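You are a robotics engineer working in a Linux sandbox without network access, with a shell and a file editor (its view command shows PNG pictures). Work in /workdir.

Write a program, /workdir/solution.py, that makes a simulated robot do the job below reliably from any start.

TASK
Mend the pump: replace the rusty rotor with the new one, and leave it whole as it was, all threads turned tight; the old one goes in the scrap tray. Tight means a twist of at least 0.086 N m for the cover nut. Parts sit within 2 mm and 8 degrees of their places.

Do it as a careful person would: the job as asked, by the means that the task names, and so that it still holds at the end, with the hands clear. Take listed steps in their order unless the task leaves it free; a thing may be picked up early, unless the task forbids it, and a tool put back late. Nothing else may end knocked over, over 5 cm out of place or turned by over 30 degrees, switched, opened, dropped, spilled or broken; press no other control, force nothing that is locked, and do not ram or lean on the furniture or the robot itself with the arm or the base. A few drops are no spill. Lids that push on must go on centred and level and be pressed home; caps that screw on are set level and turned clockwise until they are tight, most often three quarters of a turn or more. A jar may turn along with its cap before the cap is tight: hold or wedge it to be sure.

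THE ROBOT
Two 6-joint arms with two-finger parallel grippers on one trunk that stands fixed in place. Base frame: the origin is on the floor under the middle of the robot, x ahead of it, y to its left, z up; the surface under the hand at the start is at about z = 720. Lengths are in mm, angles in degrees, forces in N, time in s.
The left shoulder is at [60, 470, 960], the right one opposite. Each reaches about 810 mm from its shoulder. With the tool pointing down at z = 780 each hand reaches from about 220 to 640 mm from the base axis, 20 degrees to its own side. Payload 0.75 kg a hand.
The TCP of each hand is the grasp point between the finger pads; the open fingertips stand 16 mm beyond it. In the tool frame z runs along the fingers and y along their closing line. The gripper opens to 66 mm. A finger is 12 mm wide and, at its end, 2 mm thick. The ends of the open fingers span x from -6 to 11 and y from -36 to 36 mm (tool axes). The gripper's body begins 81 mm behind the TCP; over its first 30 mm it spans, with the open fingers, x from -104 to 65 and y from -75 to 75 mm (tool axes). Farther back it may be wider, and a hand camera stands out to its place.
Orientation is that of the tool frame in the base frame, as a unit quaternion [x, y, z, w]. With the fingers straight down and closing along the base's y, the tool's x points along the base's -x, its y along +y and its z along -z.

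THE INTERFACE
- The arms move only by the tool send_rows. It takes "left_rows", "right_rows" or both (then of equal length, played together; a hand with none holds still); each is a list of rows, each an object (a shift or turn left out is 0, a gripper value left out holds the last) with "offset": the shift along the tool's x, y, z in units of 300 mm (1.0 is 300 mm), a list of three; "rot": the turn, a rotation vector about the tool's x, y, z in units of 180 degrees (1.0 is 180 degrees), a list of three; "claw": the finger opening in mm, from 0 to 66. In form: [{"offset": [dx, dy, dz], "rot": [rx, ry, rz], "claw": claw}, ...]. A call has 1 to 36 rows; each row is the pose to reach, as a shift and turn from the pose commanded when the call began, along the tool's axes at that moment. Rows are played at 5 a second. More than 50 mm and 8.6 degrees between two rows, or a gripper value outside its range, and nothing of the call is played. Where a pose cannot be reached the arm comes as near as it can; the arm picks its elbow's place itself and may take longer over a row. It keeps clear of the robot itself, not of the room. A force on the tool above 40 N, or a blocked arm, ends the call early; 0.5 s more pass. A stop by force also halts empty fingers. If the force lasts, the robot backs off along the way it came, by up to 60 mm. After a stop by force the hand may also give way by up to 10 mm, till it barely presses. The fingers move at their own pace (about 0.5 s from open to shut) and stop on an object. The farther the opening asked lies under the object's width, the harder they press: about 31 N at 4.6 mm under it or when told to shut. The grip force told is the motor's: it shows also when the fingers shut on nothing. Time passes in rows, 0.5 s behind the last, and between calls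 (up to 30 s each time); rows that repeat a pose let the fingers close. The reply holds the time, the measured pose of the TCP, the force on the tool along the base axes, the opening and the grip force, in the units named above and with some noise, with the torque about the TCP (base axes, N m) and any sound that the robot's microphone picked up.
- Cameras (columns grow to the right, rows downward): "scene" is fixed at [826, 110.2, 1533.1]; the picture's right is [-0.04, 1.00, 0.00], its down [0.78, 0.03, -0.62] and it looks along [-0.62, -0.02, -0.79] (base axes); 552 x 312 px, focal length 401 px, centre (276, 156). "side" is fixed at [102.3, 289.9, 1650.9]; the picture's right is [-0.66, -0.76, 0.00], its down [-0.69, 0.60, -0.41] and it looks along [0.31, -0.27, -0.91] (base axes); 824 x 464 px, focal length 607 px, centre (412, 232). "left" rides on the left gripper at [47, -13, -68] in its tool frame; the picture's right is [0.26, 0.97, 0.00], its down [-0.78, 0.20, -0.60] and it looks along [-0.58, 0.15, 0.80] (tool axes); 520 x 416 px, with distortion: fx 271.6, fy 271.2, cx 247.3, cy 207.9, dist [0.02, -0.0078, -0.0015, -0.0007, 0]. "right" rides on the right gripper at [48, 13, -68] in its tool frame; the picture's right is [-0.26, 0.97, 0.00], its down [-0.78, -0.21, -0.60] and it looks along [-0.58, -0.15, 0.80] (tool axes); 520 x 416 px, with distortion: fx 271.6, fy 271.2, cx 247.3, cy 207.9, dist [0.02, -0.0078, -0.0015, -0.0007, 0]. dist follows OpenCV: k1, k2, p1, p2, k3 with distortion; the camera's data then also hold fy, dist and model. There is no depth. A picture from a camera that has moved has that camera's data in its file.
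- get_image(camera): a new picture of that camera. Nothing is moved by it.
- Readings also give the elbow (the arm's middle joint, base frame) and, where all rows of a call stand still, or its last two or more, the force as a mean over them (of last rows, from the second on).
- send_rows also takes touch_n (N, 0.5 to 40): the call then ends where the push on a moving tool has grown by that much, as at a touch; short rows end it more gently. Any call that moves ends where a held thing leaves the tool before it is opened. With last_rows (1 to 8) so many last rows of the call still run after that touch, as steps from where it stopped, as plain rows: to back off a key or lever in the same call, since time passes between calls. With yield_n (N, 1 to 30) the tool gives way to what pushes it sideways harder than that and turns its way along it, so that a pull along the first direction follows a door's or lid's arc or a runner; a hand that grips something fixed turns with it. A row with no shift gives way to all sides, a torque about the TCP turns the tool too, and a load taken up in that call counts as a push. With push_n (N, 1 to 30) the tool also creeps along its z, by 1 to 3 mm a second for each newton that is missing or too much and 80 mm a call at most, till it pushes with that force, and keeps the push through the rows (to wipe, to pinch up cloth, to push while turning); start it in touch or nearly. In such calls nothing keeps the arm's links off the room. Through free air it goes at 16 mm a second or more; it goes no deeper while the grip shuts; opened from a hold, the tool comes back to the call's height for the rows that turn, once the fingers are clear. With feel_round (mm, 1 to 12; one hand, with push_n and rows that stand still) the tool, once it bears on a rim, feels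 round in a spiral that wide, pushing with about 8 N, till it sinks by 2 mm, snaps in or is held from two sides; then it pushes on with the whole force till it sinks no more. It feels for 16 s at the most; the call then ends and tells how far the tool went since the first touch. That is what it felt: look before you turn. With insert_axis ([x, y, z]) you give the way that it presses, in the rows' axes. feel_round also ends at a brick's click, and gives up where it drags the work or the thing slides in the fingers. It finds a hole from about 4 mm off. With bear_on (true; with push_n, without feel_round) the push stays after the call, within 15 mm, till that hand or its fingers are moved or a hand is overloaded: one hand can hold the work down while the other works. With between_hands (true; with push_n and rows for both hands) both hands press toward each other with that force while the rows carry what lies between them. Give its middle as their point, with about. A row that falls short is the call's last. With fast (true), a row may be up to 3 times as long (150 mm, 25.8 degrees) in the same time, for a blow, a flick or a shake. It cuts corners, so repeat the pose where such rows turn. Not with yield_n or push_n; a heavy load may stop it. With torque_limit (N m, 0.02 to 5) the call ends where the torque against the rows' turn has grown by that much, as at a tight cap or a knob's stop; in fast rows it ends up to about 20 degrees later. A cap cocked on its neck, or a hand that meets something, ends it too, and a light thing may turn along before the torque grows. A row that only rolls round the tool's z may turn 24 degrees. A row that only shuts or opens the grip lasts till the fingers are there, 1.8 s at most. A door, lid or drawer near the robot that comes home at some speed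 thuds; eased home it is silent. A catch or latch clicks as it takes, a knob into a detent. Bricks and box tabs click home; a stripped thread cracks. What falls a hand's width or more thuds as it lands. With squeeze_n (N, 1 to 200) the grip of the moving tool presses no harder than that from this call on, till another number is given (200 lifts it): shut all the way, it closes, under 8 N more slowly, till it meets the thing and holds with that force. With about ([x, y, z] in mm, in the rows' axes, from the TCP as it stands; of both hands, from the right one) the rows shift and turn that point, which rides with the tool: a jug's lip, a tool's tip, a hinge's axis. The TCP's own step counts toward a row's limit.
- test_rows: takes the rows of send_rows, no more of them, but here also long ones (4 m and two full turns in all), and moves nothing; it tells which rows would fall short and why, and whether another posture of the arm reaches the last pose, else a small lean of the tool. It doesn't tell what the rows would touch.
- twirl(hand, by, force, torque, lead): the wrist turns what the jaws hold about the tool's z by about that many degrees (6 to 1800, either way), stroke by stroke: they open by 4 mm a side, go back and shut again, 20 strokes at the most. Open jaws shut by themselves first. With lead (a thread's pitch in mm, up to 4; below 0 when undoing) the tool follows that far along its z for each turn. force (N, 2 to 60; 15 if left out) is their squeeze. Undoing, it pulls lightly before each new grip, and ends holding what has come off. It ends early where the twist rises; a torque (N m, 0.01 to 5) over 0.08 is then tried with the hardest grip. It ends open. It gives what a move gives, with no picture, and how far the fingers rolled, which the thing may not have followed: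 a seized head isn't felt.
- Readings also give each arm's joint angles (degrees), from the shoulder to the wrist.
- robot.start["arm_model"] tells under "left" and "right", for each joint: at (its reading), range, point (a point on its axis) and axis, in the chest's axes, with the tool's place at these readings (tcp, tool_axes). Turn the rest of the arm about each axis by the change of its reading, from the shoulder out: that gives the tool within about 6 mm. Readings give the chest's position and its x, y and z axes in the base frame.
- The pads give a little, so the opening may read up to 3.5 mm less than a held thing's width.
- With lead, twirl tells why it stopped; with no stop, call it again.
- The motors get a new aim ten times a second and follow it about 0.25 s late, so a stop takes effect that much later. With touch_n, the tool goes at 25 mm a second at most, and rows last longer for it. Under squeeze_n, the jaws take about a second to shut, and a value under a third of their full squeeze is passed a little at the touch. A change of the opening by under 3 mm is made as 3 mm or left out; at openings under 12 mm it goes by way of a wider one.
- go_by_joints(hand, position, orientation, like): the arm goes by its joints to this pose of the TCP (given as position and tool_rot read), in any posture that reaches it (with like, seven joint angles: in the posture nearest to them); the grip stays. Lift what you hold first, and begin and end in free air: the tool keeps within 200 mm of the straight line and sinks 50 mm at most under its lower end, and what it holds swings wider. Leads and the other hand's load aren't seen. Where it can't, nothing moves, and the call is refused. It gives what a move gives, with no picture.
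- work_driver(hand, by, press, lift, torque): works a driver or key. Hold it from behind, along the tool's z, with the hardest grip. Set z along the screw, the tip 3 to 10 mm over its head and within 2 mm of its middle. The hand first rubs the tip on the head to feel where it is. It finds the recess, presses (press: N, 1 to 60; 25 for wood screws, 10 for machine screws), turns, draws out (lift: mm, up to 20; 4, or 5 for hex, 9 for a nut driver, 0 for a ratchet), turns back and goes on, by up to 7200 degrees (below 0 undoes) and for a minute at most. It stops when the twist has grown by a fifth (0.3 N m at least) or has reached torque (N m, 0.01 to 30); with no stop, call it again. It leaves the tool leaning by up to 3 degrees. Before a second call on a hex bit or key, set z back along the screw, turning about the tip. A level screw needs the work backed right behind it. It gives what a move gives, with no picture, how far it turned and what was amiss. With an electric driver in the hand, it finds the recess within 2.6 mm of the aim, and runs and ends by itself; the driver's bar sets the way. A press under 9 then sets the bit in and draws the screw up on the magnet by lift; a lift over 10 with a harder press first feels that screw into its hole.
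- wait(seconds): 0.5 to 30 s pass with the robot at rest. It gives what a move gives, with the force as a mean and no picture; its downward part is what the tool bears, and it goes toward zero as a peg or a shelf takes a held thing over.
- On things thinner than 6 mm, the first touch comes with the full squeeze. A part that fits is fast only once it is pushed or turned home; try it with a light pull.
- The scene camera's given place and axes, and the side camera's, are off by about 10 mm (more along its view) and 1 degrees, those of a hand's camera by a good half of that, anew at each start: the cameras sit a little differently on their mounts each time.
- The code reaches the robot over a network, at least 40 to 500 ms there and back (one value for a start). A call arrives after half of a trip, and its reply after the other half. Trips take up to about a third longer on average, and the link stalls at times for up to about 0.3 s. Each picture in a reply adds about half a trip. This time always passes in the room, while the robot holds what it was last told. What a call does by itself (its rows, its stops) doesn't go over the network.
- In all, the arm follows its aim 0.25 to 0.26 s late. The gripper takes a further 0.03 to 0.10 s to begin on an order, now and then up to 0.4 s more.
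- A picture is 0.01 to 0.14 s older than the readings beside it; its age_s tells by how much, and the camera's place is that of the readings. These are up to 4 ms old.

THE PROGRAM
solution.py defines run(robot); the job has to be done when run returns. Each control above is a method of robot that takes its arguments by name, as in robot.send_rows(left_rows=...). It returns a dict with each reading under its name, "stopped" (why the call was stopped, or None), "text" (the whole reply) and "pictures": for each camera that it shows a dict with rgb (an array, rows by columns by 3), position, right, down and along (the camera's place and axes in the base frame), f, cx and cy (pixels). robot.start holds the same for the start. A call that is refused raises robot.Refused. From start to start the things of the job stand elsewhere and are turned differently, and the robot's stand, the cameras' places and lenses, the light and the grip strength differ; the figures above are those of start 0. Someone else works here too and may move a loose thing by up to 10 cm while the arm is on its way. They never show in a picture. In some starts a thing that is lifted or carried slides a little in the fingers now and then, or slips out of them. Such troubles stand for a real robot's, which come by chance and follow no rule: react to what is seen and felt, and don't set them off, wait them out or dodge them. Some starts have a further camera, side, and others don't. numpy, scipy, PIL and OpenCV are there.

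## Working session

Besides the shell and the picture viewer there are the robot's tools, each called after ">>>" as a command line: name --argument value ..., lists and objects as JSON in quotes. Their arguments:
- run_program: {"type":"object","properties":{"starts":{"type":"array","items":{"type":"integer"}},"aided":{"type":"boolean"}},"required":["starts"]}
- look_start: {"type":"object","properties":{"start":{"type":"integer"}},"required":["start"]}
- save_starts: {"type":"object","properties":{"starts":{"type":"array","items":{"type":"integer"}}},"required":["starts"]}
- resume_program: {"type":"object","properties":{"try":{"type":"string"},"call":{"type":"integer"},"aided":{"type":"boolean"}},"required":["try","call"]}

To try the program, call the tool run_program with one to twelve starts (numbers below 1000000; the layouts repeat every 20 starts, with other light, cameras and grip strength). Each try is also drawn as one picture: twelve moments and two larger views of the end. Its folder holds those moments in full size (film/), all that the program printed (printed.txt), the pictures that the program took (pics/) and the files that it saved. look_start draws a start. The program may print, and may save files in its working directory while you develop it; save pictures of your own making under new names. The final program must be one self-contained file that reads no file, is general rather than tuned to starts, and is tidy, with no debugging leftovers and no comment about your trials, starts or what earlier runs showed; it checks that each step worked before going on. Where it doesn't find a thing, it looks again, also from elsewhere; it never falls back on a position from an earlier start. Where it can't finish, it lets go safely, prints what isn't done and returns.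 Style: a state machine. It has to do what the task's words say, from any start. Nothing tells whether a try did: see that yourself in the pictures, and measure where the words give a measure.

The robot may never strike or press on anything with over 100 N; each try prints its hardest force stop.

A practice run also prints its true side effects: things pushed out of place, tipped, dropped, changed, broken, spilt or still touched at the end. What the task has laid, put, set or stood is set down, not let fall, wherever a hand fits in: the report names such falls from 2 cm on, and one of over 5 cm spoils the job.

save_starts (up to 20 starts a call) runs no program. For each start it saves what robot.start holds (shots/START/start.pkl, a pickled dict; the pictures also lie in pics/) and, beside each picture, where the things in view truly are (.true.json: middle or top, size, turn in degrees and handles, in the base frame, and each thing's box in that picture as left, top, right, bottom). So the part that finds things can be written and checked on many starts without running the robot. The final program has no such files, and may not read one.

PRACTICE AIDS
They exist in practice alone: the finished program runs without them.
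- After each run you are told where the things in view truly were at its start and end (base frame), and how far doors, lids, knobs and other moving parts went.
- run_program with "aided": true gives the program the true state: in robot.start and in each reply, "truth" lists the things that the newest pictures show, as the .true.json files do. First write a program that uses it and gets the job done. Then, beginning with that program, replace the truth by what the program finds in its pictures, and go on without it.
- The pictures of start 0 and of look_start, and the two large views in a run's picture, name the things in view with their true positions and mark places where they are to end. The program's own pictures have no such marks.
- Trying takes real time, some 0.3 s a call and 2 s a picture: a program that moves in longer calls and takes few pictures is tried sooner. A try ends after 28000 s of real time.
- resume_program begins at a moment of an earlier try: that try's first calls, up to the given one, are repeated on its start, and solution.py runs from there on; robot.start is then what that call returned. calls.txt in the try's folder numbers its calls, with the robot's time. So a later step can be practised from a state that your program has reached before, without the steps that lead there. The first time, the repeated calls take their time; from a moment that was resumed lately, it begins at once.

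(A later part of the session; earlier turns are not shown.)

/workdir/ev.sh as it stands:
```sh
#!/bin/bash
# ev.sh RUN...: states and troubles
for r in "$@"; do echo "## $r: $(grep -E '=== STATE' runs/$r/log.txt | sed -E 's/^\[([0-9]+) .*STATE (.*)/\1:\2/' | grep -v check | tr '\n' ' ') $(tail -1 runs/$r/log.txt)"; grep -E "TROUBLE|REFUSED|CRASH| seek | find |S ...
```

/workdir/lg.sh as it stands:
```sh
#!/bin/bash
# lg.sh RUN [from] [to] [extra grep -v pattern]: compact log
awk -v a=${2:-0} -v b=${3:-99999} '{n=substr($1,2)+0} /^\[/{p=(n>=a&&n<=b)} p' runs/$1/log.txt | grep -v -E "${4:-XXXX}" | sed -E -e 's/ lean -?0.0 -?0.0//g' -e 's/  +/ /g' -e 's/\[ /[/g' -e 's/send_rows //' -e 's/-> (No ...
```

>>> run_program --starts '[124,133,134,135,136,137,138,139,140,141,142,143]' --aided true

```text
start 124: the program ran to its end; ended at 1636 s after 800 calls; force stops 0; side effects: none; picture: runs/036_start124/film.png
truly, at the start (base frame, mm): rotor middle [414.0, -134.0, 751.0], turned 167.0 degrees; pump cover middle [320.0, 20.0, 786.0], turned -90.0 degrees; cover nut middle [320.0, 68.0, 788.0], turned -90.0 degrees; cover nut middle [320.0, -28.0, 788.0], turned -90.0 degrees; rusty rotor middle [320.0, 20.0, 781.0], turned -90.0 degrees; scrap top [320.0, 168.0, 724.0], turned 177.0 degrees; rotor rest middle [393.0, -193.0, 731.0], turned -74.0 degrees; leaflet middle [584.0, -62.0, 853.0], turned -90.0 degrees; scrap tray middle [320.0, 168.0, 735.0], turned 177.0 degrees; kitchen roll middle [570.0, 220.0, 835.0], turned 90.0 degrees; folded blue shorts middle [279.0, -462.0, 744.0], turned -89.0 degrees; folded blue shorts middle [283.0, -458.0, 728.0], turned -91.0 degrees
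truly, at the end (base frame, mm): rotor middle [320.0, 20.0, 781.0], turned -180.0 degrees; pump cover middle [320.0, 20.0, 786.0], turned -90.0 degrees; cover nut middle [320.0, 68.0, 788.0], turned 148.0 degrees; cover nut middle [320.0, -28.0, 788.0], turned 148.0 degrees; rusty rotor middle [317.0, 166.0, 755.0], turned -135.0 degrees; scrap top [320.0, 168.0, 724.0], turned 177.0 degrees; folded blue shorts middle [279.0, -462.0, 744.0], turned -89.0 degrees; folded blue shorts middle [283.0, -458.0, 728.0], turned -91.0 degrees; rotor rest middle [393.0, -193.0, 731.0], turned -74.0 degrees; scrap tray middle [320.0, 168.0, 735.0], turned 177.0 degrees; kitchen roll middle [570.0, 220.0, 835.0], turned 90.0 degrees
Setback in fit_new_rotor: the new rotor is no longer where it was
A nut is turned to 0.24 N m.
A nut is turned to 0.18 N m.
The pump is mended.

start 133: the program ran to its end; ended at 1154 s after 671 calls; force stops 0; side effects: none; picture: runs/036_start133/film.png
truly, at the start (base frame, mm): rotor middle [299.0, -55.0, 751.0], turned -77.0 degrees; pump cover middle [370.0, 20.0, 786.0], turned -90.0 degrees; cover nut middle [370.0, 68.0, 788.0], turned -90.0 degrees; cover nut middle [370.0, -28.0, 788.0], turned -90.0 degrees; rusty rotor middle [370.0, 20.0, 781.0], turned -90.0 degrees; scrap top [410.0, 190.0, 724.0], turned -90.0 degrees; rotor rest middle [440.0, -150.0, 731.0], turned -90.0 degrees; leaflet middle [634.0, -62.0, 853.0], turned -90.0 degrees; scrap tray middle [410.0, 190.0, 735.0], turned -90.0 degrees; folded blue shorts middle [329.0, -462.0, 744.0], turned -89.0 degrees; folded blue shorts middle [333.0, -458.0, 728.0], turned -91.0 degrees; kitchen roll middle [620.0, 220.0, 835.0], turned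 90.0 degrees
truly, at the end (base frame, mm): rotor middle [370.0, 20.0, 781.0], turned -1.0 degrees; pump cover middle [370.0, 20.0, 786.0], turned -90.0 degrees; cover nut middle [370.0, 68.0, 788.0], turned 150.0 degrees; cover nut middle [370.0, -28.0, 788.0], turned 148.0 degrees; rusty rotor middle [414.0, 194.0, 755.0], turned -135.0 degrees; scrap top [410.0, 190.0, 724.0], turned -90.0 degrees; folded blue shorts middle [329.0, -462.0, 744.0], turned -89.0 degrees; folded blue shorts middle [333.0, -458.0, 728.0], turned -91.0 degrees; scrap tray middle [410.0, 190.0, 735.0], turned -90.0 degrees; rotor rest middle [440.0, -150.0, 731.0], turned -90.0 degrees; kitchen roll middle [620.0, 220.0, 835.0], turned 90.0 degrees
A nut is turned to 0.24 N m.
A nut is turned to 0.21 N m.
The pump is mended.

start 134: the program ran to its end; ended at 1224 s after 694 calls; force stops 0; side effects: none; picture: runs/036_start134/film.png
truly, at the start (base frame, mm): rotor middle [384.0, -250.0, 751.0], turned -53.0 degrees; pump cover middle [370.0, -30.0, 786.0], turned -90.0 degrees; cover nut middle [370.0, 18.0, 788.0], turned -90.0 degrees; cover nut middle [370.0, -78.0, 788.0], turned -90.0 degrees; rusty rotor middle [370.0, -30.0, 781.0], turned -90.0 degrees; scrap top [410.0, 140.0, 724.0], turned -90.0 degrees; scrap tray middle [410.0, 140.0, 735.0], turned -90.0 degrees; kitchen roll middle [620.0, 170.0, 835.0], turned 90.0 degrees; rotor rest middle [440.0, -200.0, 731.0], turned -90.0 degrees; leaflet middle [634.0, -112.0, 853.0], turned -90.0 degrees; folded blue shorts middle [329.0, -512.0, 744.0], turned -89.0 degrees; folded blue shorts middle [334.0, -508.0, 728.0], turned -91.0 degrees
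truly, at the end (base frame, mm): rotor middle [370.0, -30.0, 781.0], turned -89.0 degrees; pump cover middle [370.0, -30.0, 786.0], turned -90.0 degrees; cover nut middle [370.0, 18.0, 788.0], turned 149.0 degrees; cover nut middle [370.0, -78.0, 788.0], turned -150.0 degrees; rusty rotor middle [412.0, 144.0, 755.0], turned 46.0 degrees; scrap top [410.0, 140.0, 724.0], turned -90.0 degrees; folded blue shorts middle [329.0, -512.0, 744.0], turned -89.0 degrees; folded blue shorts middle [334.0, -508.0, 728.0], turned -91.0 degrees; rotor rest middle [440.0, -200.0, 731.0], turned -90.0 degrees; scrap tray middle [410.0, 140.0, 735.0], turned -90.0 degrees; kitchen roll middle [620.0, 170.0, 835.0], turned 90.0 degrees
A nut is turned to 0.21 N m.
A nut is turned to 0.16 N m.
The pump is mended.

start 135: the program ran to its end; ended at 1131 s after 668 calls; force stops 0; side effects: none; picture: runs/036_start135/film.png
truly, at the start (base frame, mm): rotor middle [427.0, -189.0, 751.0], turned 12.0 degrees; pump cover middle [420.0, -30.0, 786.0], turned -90.0 degrees; cover nut middle [420.0, 18.0, 788.0], turned -90.0 degrees; cover nut middle [420.0, -78.0, 788.0], turned -90.0 degrees; rusty rotor middle [420.0, -30.0, 781.0], turned -90.0 degrees; scrap top [460.0, 140.0, 724.0], turned -90.0 degrees; scrap tray middle [460.0, 140.0, 735.0], turned -90.0 degrees; kitchen roll middle [670.0, 170.0, 835.0], turned 90.0 degrees; rotor rest middle [490.0, -200.0, 731.0], turned -90.0 degrees
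truly, at the end (base frame, mm): rotor middle [420.0, -30.0, 781.0], turned 0.0 degrees; pump cover middle [420.0, -30.0, 786.0], turned -90.0 degrees; cover nut middle [420.0, 18.0, 788.0], turned 150.0 degrees; cover nut middle [420.0, -78.0, 788.0], turned -150.0 degrees; rusty rotor middle [463.0, 142.0, 755.0], turned -46.0 degrees; scrap top [460.0, 140.0, 724.0], turned -90.0 degrees; folded blue shorts middle [379.0, -512.0, 744.0], turned -89.0 degrees; folded blue shorts middle [383.0, -508.0, 728.0], turned -91.0 degrees; rotor rest middle [490.0, -200.0, 731.0], turned -90.0 degrees; scrap tray middle [460.0, 140.0, 735.0], turned -90.0 degrees
A nut is turned to 0.18 N m.
A nut is turned to 0.18 N m.
The pump is mended.

start 136: the program ran to its end; ended at 1223 s after 671 calls; force stops 0; side effects: none; picture: runs/036_start136/film.png
truly, at the start (base frame, mm): rotor middle [436.0, -173.0, 751.0], turned -74.0 degrees; pump cover middle [320.0, 20.0, 786.0], turned -90.0 degrees; cover nut middle [320.0, 68.0, 788.0], turned -90.0 degrees; cover nut middle [320.0, -28.0, 788.0], turned -90.0 degrees; rusty rotor middle [320.0, 20.0, 781.0], turned -90.0 degrees; scrap top [360.0, 190.0, 724.0], turned -90.0 degrees; scrap tray middle [360.0, 190.0, 735.0], turned -90.0 degrees; kitchen roll middle [570.0, 220.0, 835.0], turned 90.0 degrees; rotor rest middle [394.0, -173.0, 731.0], turned -56.0 degrees; leaflet middle [584.0, -62.0, 853.0], turned -90.0 degrees; folded blue shorts middle [279.0, -462.0, 744.0], turned -89.0 degrees; folded blue shorts middle [284.0, -458.0, 728.0], turned -91.0 degrees
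truly, at the end (base frame, mm): rotor middle [320.0, 20.0, 781.0], turned -89.0 degrees; pump cover middle [320.0, 20.0, 786.0], turned -90.0 degrees; cover nut middle [320.0, 68.0, 788.0], turned -149.0 degrees; cover nut middle [320.0, -28.0, 788.0], turned 147.0 degrees; rusty rotor middle [364.0, 193.0, 755.0], turned -136.0 degrees; scrap top [360.0, 190.0, 724.0], turned -90.0 degrees; folded blue shorts middle [279.0, -462.0, 744.0], turned -89.0 degrees; folded blue shorts middle [284.0, -458.0, 728.0], turned -91.0 degrees; rotor rest middle [394.0, -173.0, 731.0], turned -56.0 degrees; scrap tray middle [360.0, 190.0, 735.0], turned -90.0 degrees; kitchen roll middle [570.0, 220.0, 835.0], turned 90.0 degrees; wooden stool middle [698.0, -508.0, 930.0], turned 90.0 degrees
A nut is turned to 0.17 N m.
A nut is turned to 0.18 N m.
The pump is mended.

start 137: the program ran to its end; ended at 1343 s after 753 calls; force stops 0; side effects: none; picture: runs/036_start137/film.png
truly, at the start (base frame, mm): rotor middle [334.0, -123.0, 751.0], turned -34.0 degrees; pump cover middle [370.0, 20.0, 786.0], turned -90.0 degrees; cover nut middle [370.0, 68.0, 788.0], turned -90.0 degrees; cover nut middle [370.0, -28.0, 788.0], turned -90.0 degrees; rusty rotor middle [370.0, 20.0, 781.0], turned -90.0 degrees; scrap top [410.0, 190.0, 724.0], turned -90.0 degrees; scrap tray middle [410.0, 190.0, 735.0], turned -90.0 degrees; kitchen roll middle [620.0, 220.0, 835.0], turned 90.0 degrees; rotor rest middle [440.0, -150.0, 731.0], turned -90.0 degrees; leaflet middle [634.0, -62.0, 853.0], turned -90.0 degrees; folded blue shorts middle [329.0, -462.0, 744.0], turned -89.0 degrees
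truly, at the end (base frame, mm): rotor middle [370.0, 20.0, 781.0], turned 0.0 degrees; pump cover middle [371.0, 20.0, 786.0], turned -90.0 degrees; cover nut middle [370.0, 68.0, 788.0], turned 148.0 degrees; cover nut middle [370.0, -28.0, 788.0], turned 150.0 degrees; rusty rotor middle [413.0, 184.0, 755.0], turned -136.0 degrees; scrap top [410.0, 190.0, 724.0], turned -90.0 degrees; folded blue shorts middle [329.0, -462.0, 744.0], turned -89.0 degrees; folded blue shorts middle [333.0, -458.0, 728.0], turned -91.0 degrees; scrap tray middle [410.0, 190.0, 735.0], turned -90.0 degrees; kitchen roll middle [620.0, 220.0, 835.0], turned 90.0 degrees; rotor rest middle [440.0, -150.0, 731.0], turned -90.0 degrees
Setback in take_nut_off: the nut slipped out of the fingers
Setback in fit_new_rotor: the new rotor is no longer where it was
A nut is turned to 0.27 N m.
A nut is turned to 0.18 N m.
The pump is mended.

start 138: the program ran to its end; ended at 1297 s after 786 calls; force stops 0; side effects: none; picture: runs/036_start138/film.png
truly, at the start (base frame, mm): rotor middle [363.0, -145.0, 751.0], turned 38.0 degrees; pump cover middle [370.0, -30.0, 786.0], turned -90.0 degrees; cover nut middle [370.0, 18.0, 788.0], turned -90.0 degrees; cover nut middle [370.0, -78.0, 788.0], turned -90.0 degrees; rusty rotor middle [370.0, -30.0, 781.0], turned -90.0 degrees; scrap top [410.0, 140.0, 724.0], turned -90.0 degrees; scrap tray middle [410.0, 140.0, 735.0], turned -90.0 degrees; rotor rest middle [440.0, -200.0, 731.0], turned -90.0 degrees; kitchen roll middle [620.0, 170.0, 835.0], turned 90.0 degrees; leaflet middle [634.0, -112.0, 853.0], turned -90.0 degrees; folded blue shorts middle [329.0, -512.0, 744.0], turned -89.0 degrees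; folded blue shorts middle [334.0, -508.0, 728.0], turned -91.0 degrees
truly, at the end (base frame, mm): rotor middle [370.0, -30.0, 781.0], turned 1.0 degrees; pump cover middle [370.0, -29.0, 786.0], turned -90.0 degrees; cover nut middle [370.0, 18.0, 788.0], turned 149.0 degrees; cover nut middle [370.0, -78.0, 788.0], turned 88.0 degrees; rusty rotor middle [412.0, 146.0, 755.0], turned 44.0 degrees; scrap top [410.0, 140.0, 724.0], turned -90.0 degrees; folded blue shorts middle [329.0, -512.0, 744.0], turned -89.0 degrees; folded blue shorts middle [334.0, -508.0, 728.0], turned -91.0 degrees; rotor rest middle [440.0, -200.0, 731.0], turned -90.0 degrees; scrap tray middle [410.0, 140.0, 735.0], turned -90.0 degrees; kitchen roll middle [620.0, 170.0, 835.0], turned 90.0 degrees
Setback in fit_new_rotor: the new rotor is no longer where it was
A nut is turned to 0.24 N m.
A nut is turned to 0.22 N m.
The pump is mended.

start 139: the program ran to its end; ended at 1164 s after 686 calls; force stops 0; side effects: none; picture: runs/036_start139/film.png
truly, at the start (base frame, mm): rotor middle [417.0, -161.0, 751.0], turned -148.0 degrees; pump cover middle [420.0, 70.0, 786.0], turned -90.0 degrees; cover nut middle [420.0, 118.0, 788.0], turned -90.0 degrees; cover nut middle [420.0, 22.0, 788.0], turned -90.0 degrees; rusty rotor middle [420.0, 70.0, 781.0], turned -90.0 degrees; scrap top [460.0, 240.0, 724.0], turned -90.0 degrees; scrap tray middle [460.0, 240.0, 735.0], turned -90.0 degrees; rotor rest middle [490.0, -100.0, 731.0], turned -90.0 degrees; kitchen roll middle [670.0, 270.0, 835.0], turned 90.0 degrees; leaflet middle [684.0, -12.0, 853.0], turned -90.0 degrees; folded blue shorts middle [379.0, -412.0, 744.0], turned -89.0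 degrees; folded blue shorts middle [383.0, -408.0, 728.0], turned -91.0 degrees
truly, at the end (base frame, mm): rotor middle [420.0, 70.0, 781.0], turned -90.0 degrees; pump cover middle [420.0, 70.0, 786.0], turned -90.0 degrees; cover nut middle [420.0, 118.0, 788.0], turned 150.0 degrees; cover nut middle [420.0, 22.0, 788.0], turned 151.0 degrees; rusty rotor middle [463.0, 244.0, 755.0], turned -135.0 degrees; scrap top [460.0, 240.0, 724.0], turned -90.0 degrees; folded blue shorts middle [379.0, -412.0, 744.0], turned -89.0 degrees; folded blue shorts middle [383.0, -408.0, 728.0], turned -91.0 degrees; scrap tray middle [460.0, 240.0, 735.0], turned -90.0 degrees; kitchen roll middle [670.0, 270.0, 835.0], turned 90.0 degrees
A nut is turned to 0.20 N m.
A nut is turned to 0.21 N m.
The pump is mended.

start 140: the program ran to its end; ended at 1297 s after 673 calls; force stops 0; side effects: none; picture: runs/036_start140/film.png
truly, at the start (base frame, mm): rotor middle [467.0, -18.0, 751.0], turned -99.0 degrees; pump cover middle [370.0, 70.0, 786.0], turned -90.0 degrees; cover nut middle [370.0, 118.0, 788.0], turned -90.0 degrees; cover nut middle [370.0, 22.0, 788.0], turned -90.0 degrees; rusty rotor middle [370.0, 70.0, 781.0], turned -90.0 degrees; scrap top [410.0, 240.0, 724.0], turned -90.0 degrees; kitchen roll middle [620.0, 270.0, 835.0], turned 90.0 degrees; scrap tray middle [410.0, 240.0, 735.0], turned -90.0 degrees; rotor rest middle [440.0, -100.0, 731.0], turned -90.0 degrees; leaflet middle [634.0, -12.0, 853.0], turned -90.0 degrees; folded blue shorts middle [329.0, -412.0, 744.0], turned -89.0 degrees
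truly, at the end (base frame, mm): rotor middle [370.0, 70.0, 781.0], turned -90.0 degrees; pump cover middle [370.0, 70.0, 786.0], turned -90.0 degrees; cover nut middle [370.0, 118.0, 788.0], turned 29.0 degrees; cover nut middle [370.0, 22.0, 788.0], turned 150.0 degrees; rusty rotor middle [410.0, 245.0, 755.0], turned -136.0 degrees; scrap top [410.0, 240.0, 724.0], turned -90.0 degrees; folded blue shorts middle [329.0, -412.0, 744.0], turned -89.0 degrees; folded blue shorts middle [333.0, -408.0, 728.0], turned -91.0 degrees; scrap tray middle [410.0, 240.0, 735.0], turned -90.0 degrees; kitchen roll middle [620.0, 270.0, 835.0], turned 90.0 degrees; rotor rest middle [440.0, -100.0, 731.0], turned -90.0 degrees
A nut is turned to 0.22 N m.
A nut is turned to 0.21 N m.
The pump is mended.

start 141: the program ran to its end; ended at 1524 s after 858 calls; force stops 1, the hardest at 62 N; side effects: none; picture: runs/036_start141/film.png
truly, at the start (base frame, mm): rotor middle [383.0, -211.0, 751.0], turned 112.0 degrees; pump cover middle [320.0, 20.0, 786.0], turned -90.0 degrees; cover nut middle [320.0, 68.0, 788.0], turned -90.0 degrees; cover nut middle [320.0, -28.0, 788.0], turned -90.0 degrees; rusty rotor middle [320.0, 20.0, 781.0], turned -90.0 degrees; scrap top [360.0, 190.0, 724.0], turned -90.0 degrees; kitchen roll middle [570.0, 220.0, 835.0], turned 90.0 degrees; scrap tray middle [360.0, 190.0, 735.0], turned -90.0 degrees; rotor rest middle [426.0, -181.0, 731.0], turned -129.0 degrees; leaflet middle [584.0, -62.0, 853.0], turned -90.0 degrees
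truly, at the end (base frame, mm): rotor middle [320.0, 20.0, 781.0], turned 180.0 degrees; pump cover middle [320.0, 20.0, 786.0], turned -90.0 degrees; cover nut middle [320.0, 68.0, 788.0], turned -151.0 degrees; cover nut middle [320.0, -28.0, 788.0], turned 148.0 degrees; rusty rotor middle [362.0, 211.0, 737.0], turned -79.0 degrees; scrap top [360.0, 212.0, 724.0], turned -97.0 degrees; folded blue shorts middle [279.0, -462.0, 744.0], turned -89.0 degrees; folded blue shorts middle [284.0, -458.0, 728.0], turned -91.0 degrees; scrap tray middle [360.0, 212.0, 735.0], turned -97.0 degrees; kitchen roll middle [570.0, 220.0, 835.0], turned 90.0 degrees; rotor rest middle [426.0, -181.0, 731.0], turned -129.0 degrees
Setback in scrap_old_rotor: the rusty rotor slipped out of the fingers
Setback in fit_new_rotor: the new rotor is no longer where it was
Setback in fit_new_rotor: the new rotor didn't stay as it was set down
A nut is turned to 0.22 N m.
A nut is turned to 0.21 N m.
The pump is mended.

start 142: the program ran to its end; ended at 1428 s after 693 calls; force stops 0; side effects: none; picture: runs/036_start142/film.png
truly, at the start (base frame, mm): rotor middle [328.0, -212.0, 751.0], turned 35.0 degrees; pump cover middle [370.0, 20.0, 786.0], turned -90.0 degrees; cover nut middle [370.0, 68.0, 788.0], turned -90.0 degrees; cover nut middle [370.0, -28.0, 788.0], turned -90.0 degrees; rusty rotor middle [370.0, 20.0, 781.0], turned -90.0 degrees; scrap top [410.0, 190.0, 724.0], turned -90.0 degrees; rotor rest middle [318.0, -171.0, 731.0], turned -115.0 degrees; scrap tray middle [410.0, 190.0, 735.0], turned -90.0 degrees; leaflet middle [634.0, -62.0, 853.0], turned -90.0 degrees; folded blue shorts middle [329.0, -462.0, 744.0], turned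 -89.0 degrees; folded blue shorts middle [334.0, -458.0, 728.0], turned -91.0 degrees; kitchen roll middle [620.0, 220.0, 835.0], turned 90.0 degrees
truly, at the end (base frame, mm): rotor middle [370.0, 20.0, 781.0], turned 180.0 degrees; pump cover middle [370.0, 20.0, 786.0], turned -90.0 degrees; cover nut middle [370.0, 68.0, 788.0], turned 31.0 degrees; cover nut middle [370.0, -28.0, 788.0], turned 150.0 degrees; rusty rotor middle [413.0, 194.0, 755.0], turned -136.0 degrees; scrap top [410.0, 190.0, 724.0], turned -90.0 degrees; folded blue shorts middle [329.0, -462.0, 744.0], turned -89.0 degrees; folded blue shorts middle [334.0, -458.0, 728.0], turned -91.0 degrees; rotor rest middle [318.0, -171.0, 731.0], turned -115.0 degrees; scrap tray middle [410.0, 190.0, 735.0], turned -90.0 degrees; kitchen roll middle [620.0, 220.0, 835.0], turned 90.0 degrees
A nut is turned to 0.22 N m.
A nut is turned to 0.20 N m.
The pump is mended.

start 143: the program ran to its end; ended at 1149 s after 681 calls; force stops 0; side effects: none; picture: runs/036_start143/film.png
truly, at the start (base frame, mm): rotor middle [425.0, -210.0, 751.0], turned 125.0 degrees; pump cover middle [420.0, 20.0, 786.0], turned -90.0 degrees; cover nut middle [420.0, 68.0, 788.0], turned -90.0 degrees; cover nut middle [420.0, -28.0, 788.0], turned -90.0 degrees; rusty rotor middle [420.0, 20.0, 781.0], turned -90.0 degrees; scrap top [460.0, 190.0, 724.0], turned -90.0 degrees; rotor rest middle [490.0, -150.0, 731.0], turned -90.0 degrees; scrap tray middle [460.0, 190.0, 735.0], turned -90.0 degrees; folded blue shorts middle [379.0, -462.0, 744.0], turned -89.0 degrees; folded blue shorts middle [383.0, -458.0, 728.0], turned -91.0 degrees; leaflet middle [684.0, -62.0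, 853.0], turned -90.0 degrees; kitchen roll middle [670.0, 220.0, 835.0], turned 90.0 degrees
truly, at the end (base frame, mm): rotor middle [420.0, 20.0, 781.0], turned -180.0 degrees; pump cover middle [420.0, 20.0, 786.0], turned -90.0 degrees; cover nut middle [420.0, 68.0, 788.0], turned 147.0 degrees; cover nut middle [420.0, -28.0, 788.0], turned -151.0 degrees; rusty rotor middle [461.0, 194.0, 755.0], turned 46.0 degrees; scrap top [460.0, 190.0, 724.0], turned -90.0 degrees; folded blue shorts middle [379.0, -462.0, 744.0], turned -89.0 degrees; folded blue shorts middle [383.0, -458.0, 728.0], turned -91.0 degrees; scrap tray middle [460.0, 190.0, 735.0], turned -90.0 degrees; rotor rest middle [490.0, -150.0, 731.0], turned -90.0 degrees; kitchen roll middle [670.0, 220.0, 835.0], turned 90.0 degrees
A nut is turned to 0.20 N m.
A nut is turned to 0.19 N m.
The pump is mended.
```

```bash
cd /workdir; W=150 ./ev.sh 036_start141 036_start124 036_start137 036_start138 | grep -v -E " find | seek "; for r in 141 124 137 138; do echo $r; grep -E "TRUTH" runs/036_start$r/log.txt | grep -oE "^\[[0-9]+|(; |TRUTH )rotor \[[^;]*" | tr '\n' ' ' | sed -E 's/\[([0-9]+) (; |TRUTH )rotor/\n\1/g' | sed -E 's/( \[[0-9]+)+ ?$//' | head -4 | cut -c1-60; done
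```

```text
## 036_start141: 0:survey 57:take_nut_off 160:take_nut_off 269:take_cover_off 312:scrap_old_rotor 330:recover 358:scrap_old_rotor 396:fit_new_rotor 402:recover 429:fit_new_rotor 492:recover 511:fit_new_rotor 582:put_cover_on 635:put_nut_on 742:put_nut_on 856:finish  [858 1524s] END real 2452.17 cpu 293.66
[330 542s] move left <43.0 172.3 138.5 yaw -60 lean 0.1 -0.4 v> 12 None TROUBLE the rusty rotor slipped out of the fingers
[402 683s] reach_for Job right new rotor <1.6 1.6 51.6 yaw 45 lean -0.0 -0.0 v> TROUBLE the new rotor is no longer where it was
[472 851s] SAYS stopped in row 1 (right hand): the force on the tool passed its limit at 62 N (the readings are from after the stop); the commanded po
[492 880s] set_down Job right <24.0 -231.0 0.0 yaw 0 lean 0.0 0.0> TROUBLE the new rotor didn't stay as it was set down
## 036_start124: 0:survey 57:take_nut_off 165:take_nut_off 266:take_cover_off 309:scrap_old_rotor 349:fit_new_rotor 355:recover 420:fit_new_rotor 523:put_cover_on 575:put_nut_on 688:put_nut_on 798:finish  [800 1636s] END real 2833.73 cpu 527.89
[355 658s] reach_for Job right new rotor <2.0 -1.2 51.6 yaw -30 lean -0.0 -0.0 v> TROUBLE the new rotor is no longer where it was
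## 036_start137: 0:survey 57:take_nut_off 171:take_nut_off 255:recover 274:take_cover_off 318:scrap_old_rotor 363:fit_new_rotor 371:recover 398:fit_new_rotor 442:put_cover_on 506:put_nut_on 619:put_nut_on 751:finish  [753 1343s] END real 2255.94 cpu 221.42
[255 432s] move right <-91.5 -96.4 52.6 yaw -15 lean 0.8 -0.1 v> 12 None TROUBLE the nut slipped out of the fingers
[371 636s] reach_for Job right new rotor <2.2 -0.6 51.6 yaw -15 lean -0.0 -0.0 v> TROUBLE the new rotor is no longer where it was
## 036_start138: 0:survey 57:take_nut_off 163:take_nut_off 271:take_cover_off 319:scrap_old_rotor 361:fit_new_rotor 367:recover 386:fit_new_rotor 485:put_cover_on 532:put_nut_on 655:put_nut_on 784:finish  [786 1297s] END real 2070.72 cpu 162.04
[367 587s] reach_for Job right new rotor <2.2 0.6 51.6 yaw 15 lean -0.0 -0.0 v> TROUBLE the new rotor is no longer where it was
141

6 [  63. -231.   31.] y112.0 t0
402 [ -37. -244.   13.] y92.0 t101 
443 [ -39. -245.   27.] y93.0 t100 
124

6 [  94. -154.   31.] y167.0 t0
355 [146. -62.  19.] y58.0 t76 
429 [145. -63.  32.] y58.0 t77 
137

6 [ -36. -143.   31.] y-34.0 t0
371 [-115. -184.   31.] y-20.0 t7 
376 [-112. -182.   31.] y-20.0 t0 
138

6 [  -7. -115.   31.] y38.0 t0
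367 [  16. -155.   13.] y5.0 t101 
395 [  17. -154.   30.] y3.0 t101 
```

```bash
cd /workdir && W=190 ./lg.sh 036_start141 458 492 " fit \[view|is_gone| sight |look_round|sight_held" | sed -E 's/ T \[[^]]*\]//' | cut -c1-190; grep -E "posefit.*scrap tray" runs/036_start141/log.txt | cut -c1-110 | sed -n '8,22p'
```

```text
[458 829s] . right [416.4, -97.3, 774.5] F [0.5, -0.2, -3.4] w 26.90 0.10
[458 829s] move right <98.1 -119.3 63.6 yaw -3 lean 0.5 7.4 v> 4 at <96.7 -119.0 56.0 yaw -3 lean 1.1 7.6 v> press -3.35
[458 829s] let_go right -> None
[459 829s] TRUTH rotor [104. -121. 13.] y77.0 t101
[459 829s] posefit [view459] 88 0.52 <134.4 -122.6 18.4 yaw 94 lean 78.8 -2.1 v> new rotor [-1.9 -0.82 0.01 0. 0. -0.58]
[459 829s] sight_loose new rotor view459 -> True
[459 829s] set_down right <135.2 -123.0 18.4 yaw 101 lean 79.0 -0.0 v> -> None
[459 829s] route Room [right left] new rotor [[<0.0 0.0 30.0 yaw 0> 0] [<0.0 0.0 30.0 yaw 90> 0] [<0.0 0.0 30.0 yaw 180> 0] [<0.0 0.0 30.0 yaw -90> 0]] True -> [right <-5.2 8.9 46.1 yaw 120 
[460 836s] . right [416.3, -96.1, 778.3] F [1.1, 1.4, -2.8] w 26.90 0.00
[460 836s] move right <96.7 -119.0 62.1 yaw -3 lean 1.1 7.6 v> 20 None at <96.7 -117.8 59.7 yaw -3 lean 1.2 7.3 v> press -2.61
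[461 838s] . right [404.4, -100.5, 790.9] F [2.6, 4.7, -3.8] w 26.90 0.00
[461 838s] move right <87.1 -120.8 77.3 yaw -2 lean -41.0 1.4 v> 20 27.20 at <86.7 -120.2 73.9 yaw -2 lean -40.5 1.6 v> press -2.79
[461 838s] travel right <87.1 -120.8 77.3 yaw -2 lean -41.0 1.4 v> 27.20 -> None
[462 838s] posefit [view462] 136 0.67 <134.6 -123.8 18.4 yaw 98 lean 78.7 -2.5 v> new rotor [0.26 -1.19 0.01 -0. 0. -0.42]
[462 838s] sight_loose new rotor view462 [12 8 5 3 2 2] -> True
[463 841s] . right [403.4, -104.8, 770.6] F [1.0, 1.8, 1.4] w 26.90 0.10
[463 841s] move right <87.4 -124.3 57.0 yaw -12 lean -41.3 -11.2 v> 3 at <85.8 -123.4 53.5 yaw -13 lean -40.9 -11.1 v> press -0.76
[464 841s] posefit [view464] 124 0.62 <133.9 -124.4 18.5 yaw 98 lean 78.7 -2.4 v> new rotor [-0.74 -0.63 0.01 -0. 0.01 0.1 ]
[464 841s] sight_loose new rotor view464 [6 4 2 2] -> True
[465 844s] . right [404.5, -105.2, 738.7] F [-11.8, -10.8, 17.1] w 27.50 1.90
[465 844s] move right <86.6 -125.0 19.5 yaw -12 lean -41.2 -11.3 v> 3 at <86.8 -123.3 21.9 yaw -13 lean -41.4 -11.4 v> press 0.24
[466 844s] posefit [view466] 132 0.63 <135.0 -124.5 18.5 yaw 98 lean 78.8 -2.5 v> new rotor [1.14 -0.07 0.07 0. 0.03 -0.08]
[466 844s] reach_for right new rotor <-5.2 8.9 46.1 yaw 120 lean -25.7 48.6 v> -> None
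[467 846s] . right [404.8, -104.9, 738.7] F [-12.5, -9.7, 15.5] w 27.50 2.10
[467 846s] correct right <87.8 -125.0 19.6 yaw -12 lean -41.2 -11.2 v> at <87.1 -122.9 21.9 yaw -12 lean -41.4 -11.4 v> press 0.43
[468 847s] . right [404.9, -104.6, 738.7] F [-15.5, -11.8, 21.3] w 27.90 2.60
[468 847s] correct right <87.8 -125.0 19.6 yaw -12 lean -41.2 -11.2 v> at <87.3 -122.6 21.9 yaw -12 lean -41.4 -11.7 v> press 0.63
[469 848s] . right [405.1, -104.8, 738.6] F [-14.5, -9.2, 19.9] w 27.20 0.50
[469 848s] correct right <87.8 -125.0 19.6 yaw -12 lean -41.2 -11.2 v> at <87.5 -122.8 21.7 yaw -12 lean -41.4 -11.5 v> press 0.79
[470 849s] . right [405.1, -104.8, 738.5] F [-16.0, -8.2, 22.7] w 27.20 0.30
[470 849s] correct right <87.8 -125.0 19.6 yaw -12 lean -41.2 -11.2 v> at <87.5 -122.8 21.6 yaw -12 lean -41.4 -11.5 v> press 0.95
[471 850s] . right [405.2, -104.7, 738.5] F [-16.9, -6.4, 25.0] w 27.50 1.00
[471 850s] correct right <87.8 -125.0 19.6 yaw -12 lean -41.2 -11.2 v> at <87.6 -122.7 21.6 yaw -12 lean -41.4 -11.6 v> press 1.08
[471 850s] settle right <87.8 -125.0 19.6 yaw -12 lean -41.2 -11.2 v> 0.80 1.40 -> False at <87.6 -122.7 21.6 yaw -12 lean -41.4 -11.6 v> press 1.08
[472 851s] . right [407.7, -107.3, 737.1] F [-0.1, -1.0, 2.8] w 12.90 33.40
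[472 851s] SAYS stopped in row 1 (right hand): the force on the tool passed its limit at 62 N (the readings are from after the stop); the commanded pose is now the measured one
[472 851s] grip right new rotor <-5.2 8.9 46.1 yaw 120 lean -25.7 48.6 v> -> None
[473 853s] . right [406.3, -106.4, 758.0] F [2.2, 3.9, -2.9] w 23.10 0.00
[473 853s] move right <90.1 -125.2 40.3 yaw -12 lean -41.6 -11.3 v> 3 at <88.7 -124.7 41.1 yaw -12 lean -41.5 -11.2 v> press -2.09
[474 853s] TRUTH rotor [106. -121. 13.] y78.0 t101
[474 853s] posefit [view474] 97 0.58 <133.8 -124.2 18.8 yaw 96 lean 80.8 -2.4 v> new rotor [-0.6 0.12 -0.39 -0.02 1.87 0.02]
[474 853s] take right new rotor <-5.2 8.9 46.1 yaw 120 lean -25.7 48.6 v> -> None
[475 857s] . right [404.9, -103.4, 858.3] F [0.5, -0.1, -3.6] w 23.10 0.10
[475 857s] move right <88.7 -124.7 138.6 yaw -12 lean -41.5 -11.2 v> 12 None at <87.1 -123.1 140.5 yaw -13 lean -41.1 -11.3 v> press -2.03
[476 858s] . go_by_joints right [405.3, -103.1, 858.8] F [0.7, 1.8, -0.7] w 23.10 0.00
[477 860s] . right [404.5, -103.5, 858.2] F [-0.9, -1.3, -1.1] w 23.10 0.10
[477 860s] roll right 119.37 at <86.6 -123.2 140.4 yaw 112 lean -40.8 -11.2 v> press -1.08
[478 862s] . right [323.0, -187.3, 852.8] F [-1.6, -5.3, 1.6] w 23.10 0.10
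[478 862s] move right <5.2 -208.9 138.6 yaw 121 lean -24.9 47.2 v> 12 None at <6.1 -207.3 138.0 yaw 120 lean -24.7 47.0 v> press -0.21
[479 864s] . right [321.7, -188.5, 788.9] F [-1.6, -4.7, 2.7] w 23.10 0.00
[479 864s] move right <5.2 -208.9 75.1 yaw 121 lean -24.9 47.2 v> 12 None at <5.0 -208.4 74.1 yaw 121 lean -24.6 46.9 v> press 0.02
[479 864s] travel right <5.2 -208.9 75.1 yaw 121 lean -24.9 47.2 v> -> None
[480 864s] posefit [view480] 26 0.15 <23.8 -230.5 32.4 yaw -8 lean -0.3 0.1> new rotor [-0.18 -0.03 0.41 0.04 0.66 0.21]
[481 867s] . right [321.7, -188.1, 766.2] F [-1.2, -3.2, 3.1] w 23.10 0.10
[481 867s] move right <5.2 -208.9 51.1 yaw 121 lean -24.9 47.2 v> 4 at <5.1 -208.0 51.4 yaw 121 lean -24.6 46.9 v> press 0.22
[482 867s] posefit [view482] 24 0.14 <23.5 -229.5 10.4 yaw -25 lean 2.4 -4.0> new rotor [0.2 0.03 -0.45 -0.03 -4.13 -0.08]
[483 869s] . right [321.7, -188.0, 758.9] F [-1.4, -3.5, 2.2] w 23.10 0.10
[483 869s] move right <5.2 -208.9 44.1 yaw 121 lean -24.9 47.2 v> 2 at <5.1 -207.9 44.1 yaw 121 lean -24.6 46.9 v> press 0.20
[484 870s] . right [322.2, -188.2, 754.4] F [-1.7, -4.9, 2.8] w 23.10 0.00
[484 870s] correct right <5.2 -208.9 41.1 yaw 121 lean -24.9 47.2 v> 0.00 at <5.6 -208.0 39.6 yaw 121 lean -24.9 46.8 v> press -0.13
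[485 872s] . right [322.1, -188.7, 752.0] F [-1.9, -6.0, 6.4] w 23.10 0.00
[485 872s] correct right <5.2 -208.9 36.6 yaw 121 lean -24.9 47.2 v> 0.00 at <5.5 -208.5 37.2 yaw 121 lean -25.0 47.0 v> press -0.05
[486 873s] . right [322.2, -187.8, 751.7] F [-2.7, -7.6, 8.6] w 23.10 0.00
[486 873s] correct right <5.2 -208.9 34.2 yaw 121 lean -24.9 47.2 v> 0.00 at <5.6 -207.6 36.8 yaw 121 lean -24.7 47.0 v> press 0.26
[487 874s] . right [322.2, -187.7, 752.0] F [-1.8, -2.9, 9.8] w 23.10 0.00
[487 874s] correct right <5.2 -208.9 33.8 yaw 121 lean -24.9 47.2 v> 0.25 at <5.6 -207.5 37.1 yaw 121 lean -24.6 47.2 v> press 0.45
[487 874s] lower right <5.2 -208.9 31.1 yaw 121 lean -24.9 47.2 v> across=3 at <5.6 -207.5 37.1 yaw 121 lean -24.6 47.2 v> press 0.45
[488 874s] posefit [view488] 14 0.08 <24.7 -230.6 -11.6 yaw -0 lean 1.3 -2.1> new rotor [0.15 -0. 1.22 0.03 -2.27 0.37]
[489 876s] . right [322.1, -187.7, 752.2] F [0.5, -0.1, 3.8] w 23.10 0.10
[489 876s] relax right 0.50 at <5.5 -207.5 37.4 yaw 121 lean -24.6 47.2 v> press -0.49
[490 877s] . right [321.7, -187.8, 752.0] F [0.6, -1.4, 3.2] w 27.20 0.00
[491 880s] . right [321.6, -186.9, 794.2] F [1.4, 4.2, -3.9] w 27.20 0.10
[491 880s] move right <5.1 -207.6 83.1 yaw 121 lean -24.5 47.2 v> 4 at <4.9 -206.8 79.4 yaw 121 lean -24.3 47.3 v> press -2.53
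[491 880s] let_go right -> None
[492 880s] posefit [view492] 9 0.04 <22.6 -230.3 -0.0 yaw -14> new rotor [-1.47 -0.66 -0. 0. -0. 0.64]
[492 880s] sight_loose new rotor view492 -> False
[492 880s] set_down right <24.0 -231.0 0.0 yaw 0> TROUBLE the new rotor didn't stay as it was set down
[492 880s] arrange new rotor [[<0.0 0.0 30.0 yaw 0> 0] [<0.0 0.0 30.0 yaw 90> 0] [<0.0 0.0 30.0 yaw 180> 0] [<0.0 0.0 30.0 yaw -90> 0]] True TROUBLE the new rotor didn't stay as it was set d
[492 880s] fit_new_rotor TROUBLE the new rotor didn't stay as it was set down
[492 880s] === STATE recover
[49 79s]      posefit [view49] 828 0.79 <40.4 169.9 -0.7 yaw 180 lean -0.7 -0.2> scrap tray [ 0.25 -2.16 -0.7 
[49 79s]      posefit [view49] 774 0.74 <40.1 171.3 0.0 yaw -0 lean -0.0 0.0> scrap tray [ 1.98 -4.91  0.03 -0
[49 79s]      posefit [view49] 836 0.80 <40.4 169.9 -0.7 yaw -0 lean -0.7 -0.2> scrap tray [ 0.28 -1.32 -0.78 
[49 79s]      posefit [view49] 521 0.50 <30.1 180.2 -0.0 yaw 89 lean 0.0 -0.0> scrap tray [-0.74 -3.96 -0.03  
[57 118s]      posefit [view57] 205 0.92 <40.2 170.0 -0.3 yaw -0 lean -0.2 -0.4> scrap tray [ 0.04  0.27 -0.25
[160 276s]      posefit [view160] 212 0.95 <39.7 170.0 -0.6 yaw 0 lean 0.0 -0.6> scrap tray [-0.43  0.28 -0.51
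[269 438s]      posefit [view269] 209 0.94 <39.8 169.8 -0.4 yaw -0 lean 0.1 -0.4> scrap tray [-0.32  0.11 -0.2
[312 505s]      posefit [view312] 177 0.91 <40.3 169.2 -0.8 yaw -0 lean -0.1 0.2> scrap tray [ 0.15 -0.52 -0.7
[342 555s]      posefit [view342] 24 0.11 <40.5 169.7 0.1 yaw -3 lean -0.1 -0.2> scrap tray [ 0.38 -0.05  0.2 
[342 555s]       posefit [view342] 204 0.95 <40.7 191.1 -0.0 yaw 173 lean 0.0 0.0> scrap tray [-0.02 -0.35 -0.
[342 555s]       posefit [view342] 203 0.94 <40.8 191.8 -0.9 yaw 173 lean -0.0 -0.2> scrap tray [ 0.1   0.71 -
[342 555s]       posefit [view342] 203 0.94 <40.7 191.1 -0.0 yaw -7 lean 0.0 0.0> scrap tray [ 0.17 -0.69 -0.0
[342 555s]       posefit [view342] 198 0.92 <40.8 191.8 -0.9 yaw -7 lean 0.0 -0.2> scrap tray [ 0.09  0.72 -0.
[342 555s]       posefit [view342] 206 0.95 <40.7 191.1 -0.0 yaw -7 lean 0.0 0.0> scrap tray [ 2.37  1.13 -0.0
[342 555s]       posefit [view342] 201 0.93 <40.8 191.8 -0.9 yaw -7 lean -0.0 -0.2> scrap tray [ 0.1   0.72 -0
```

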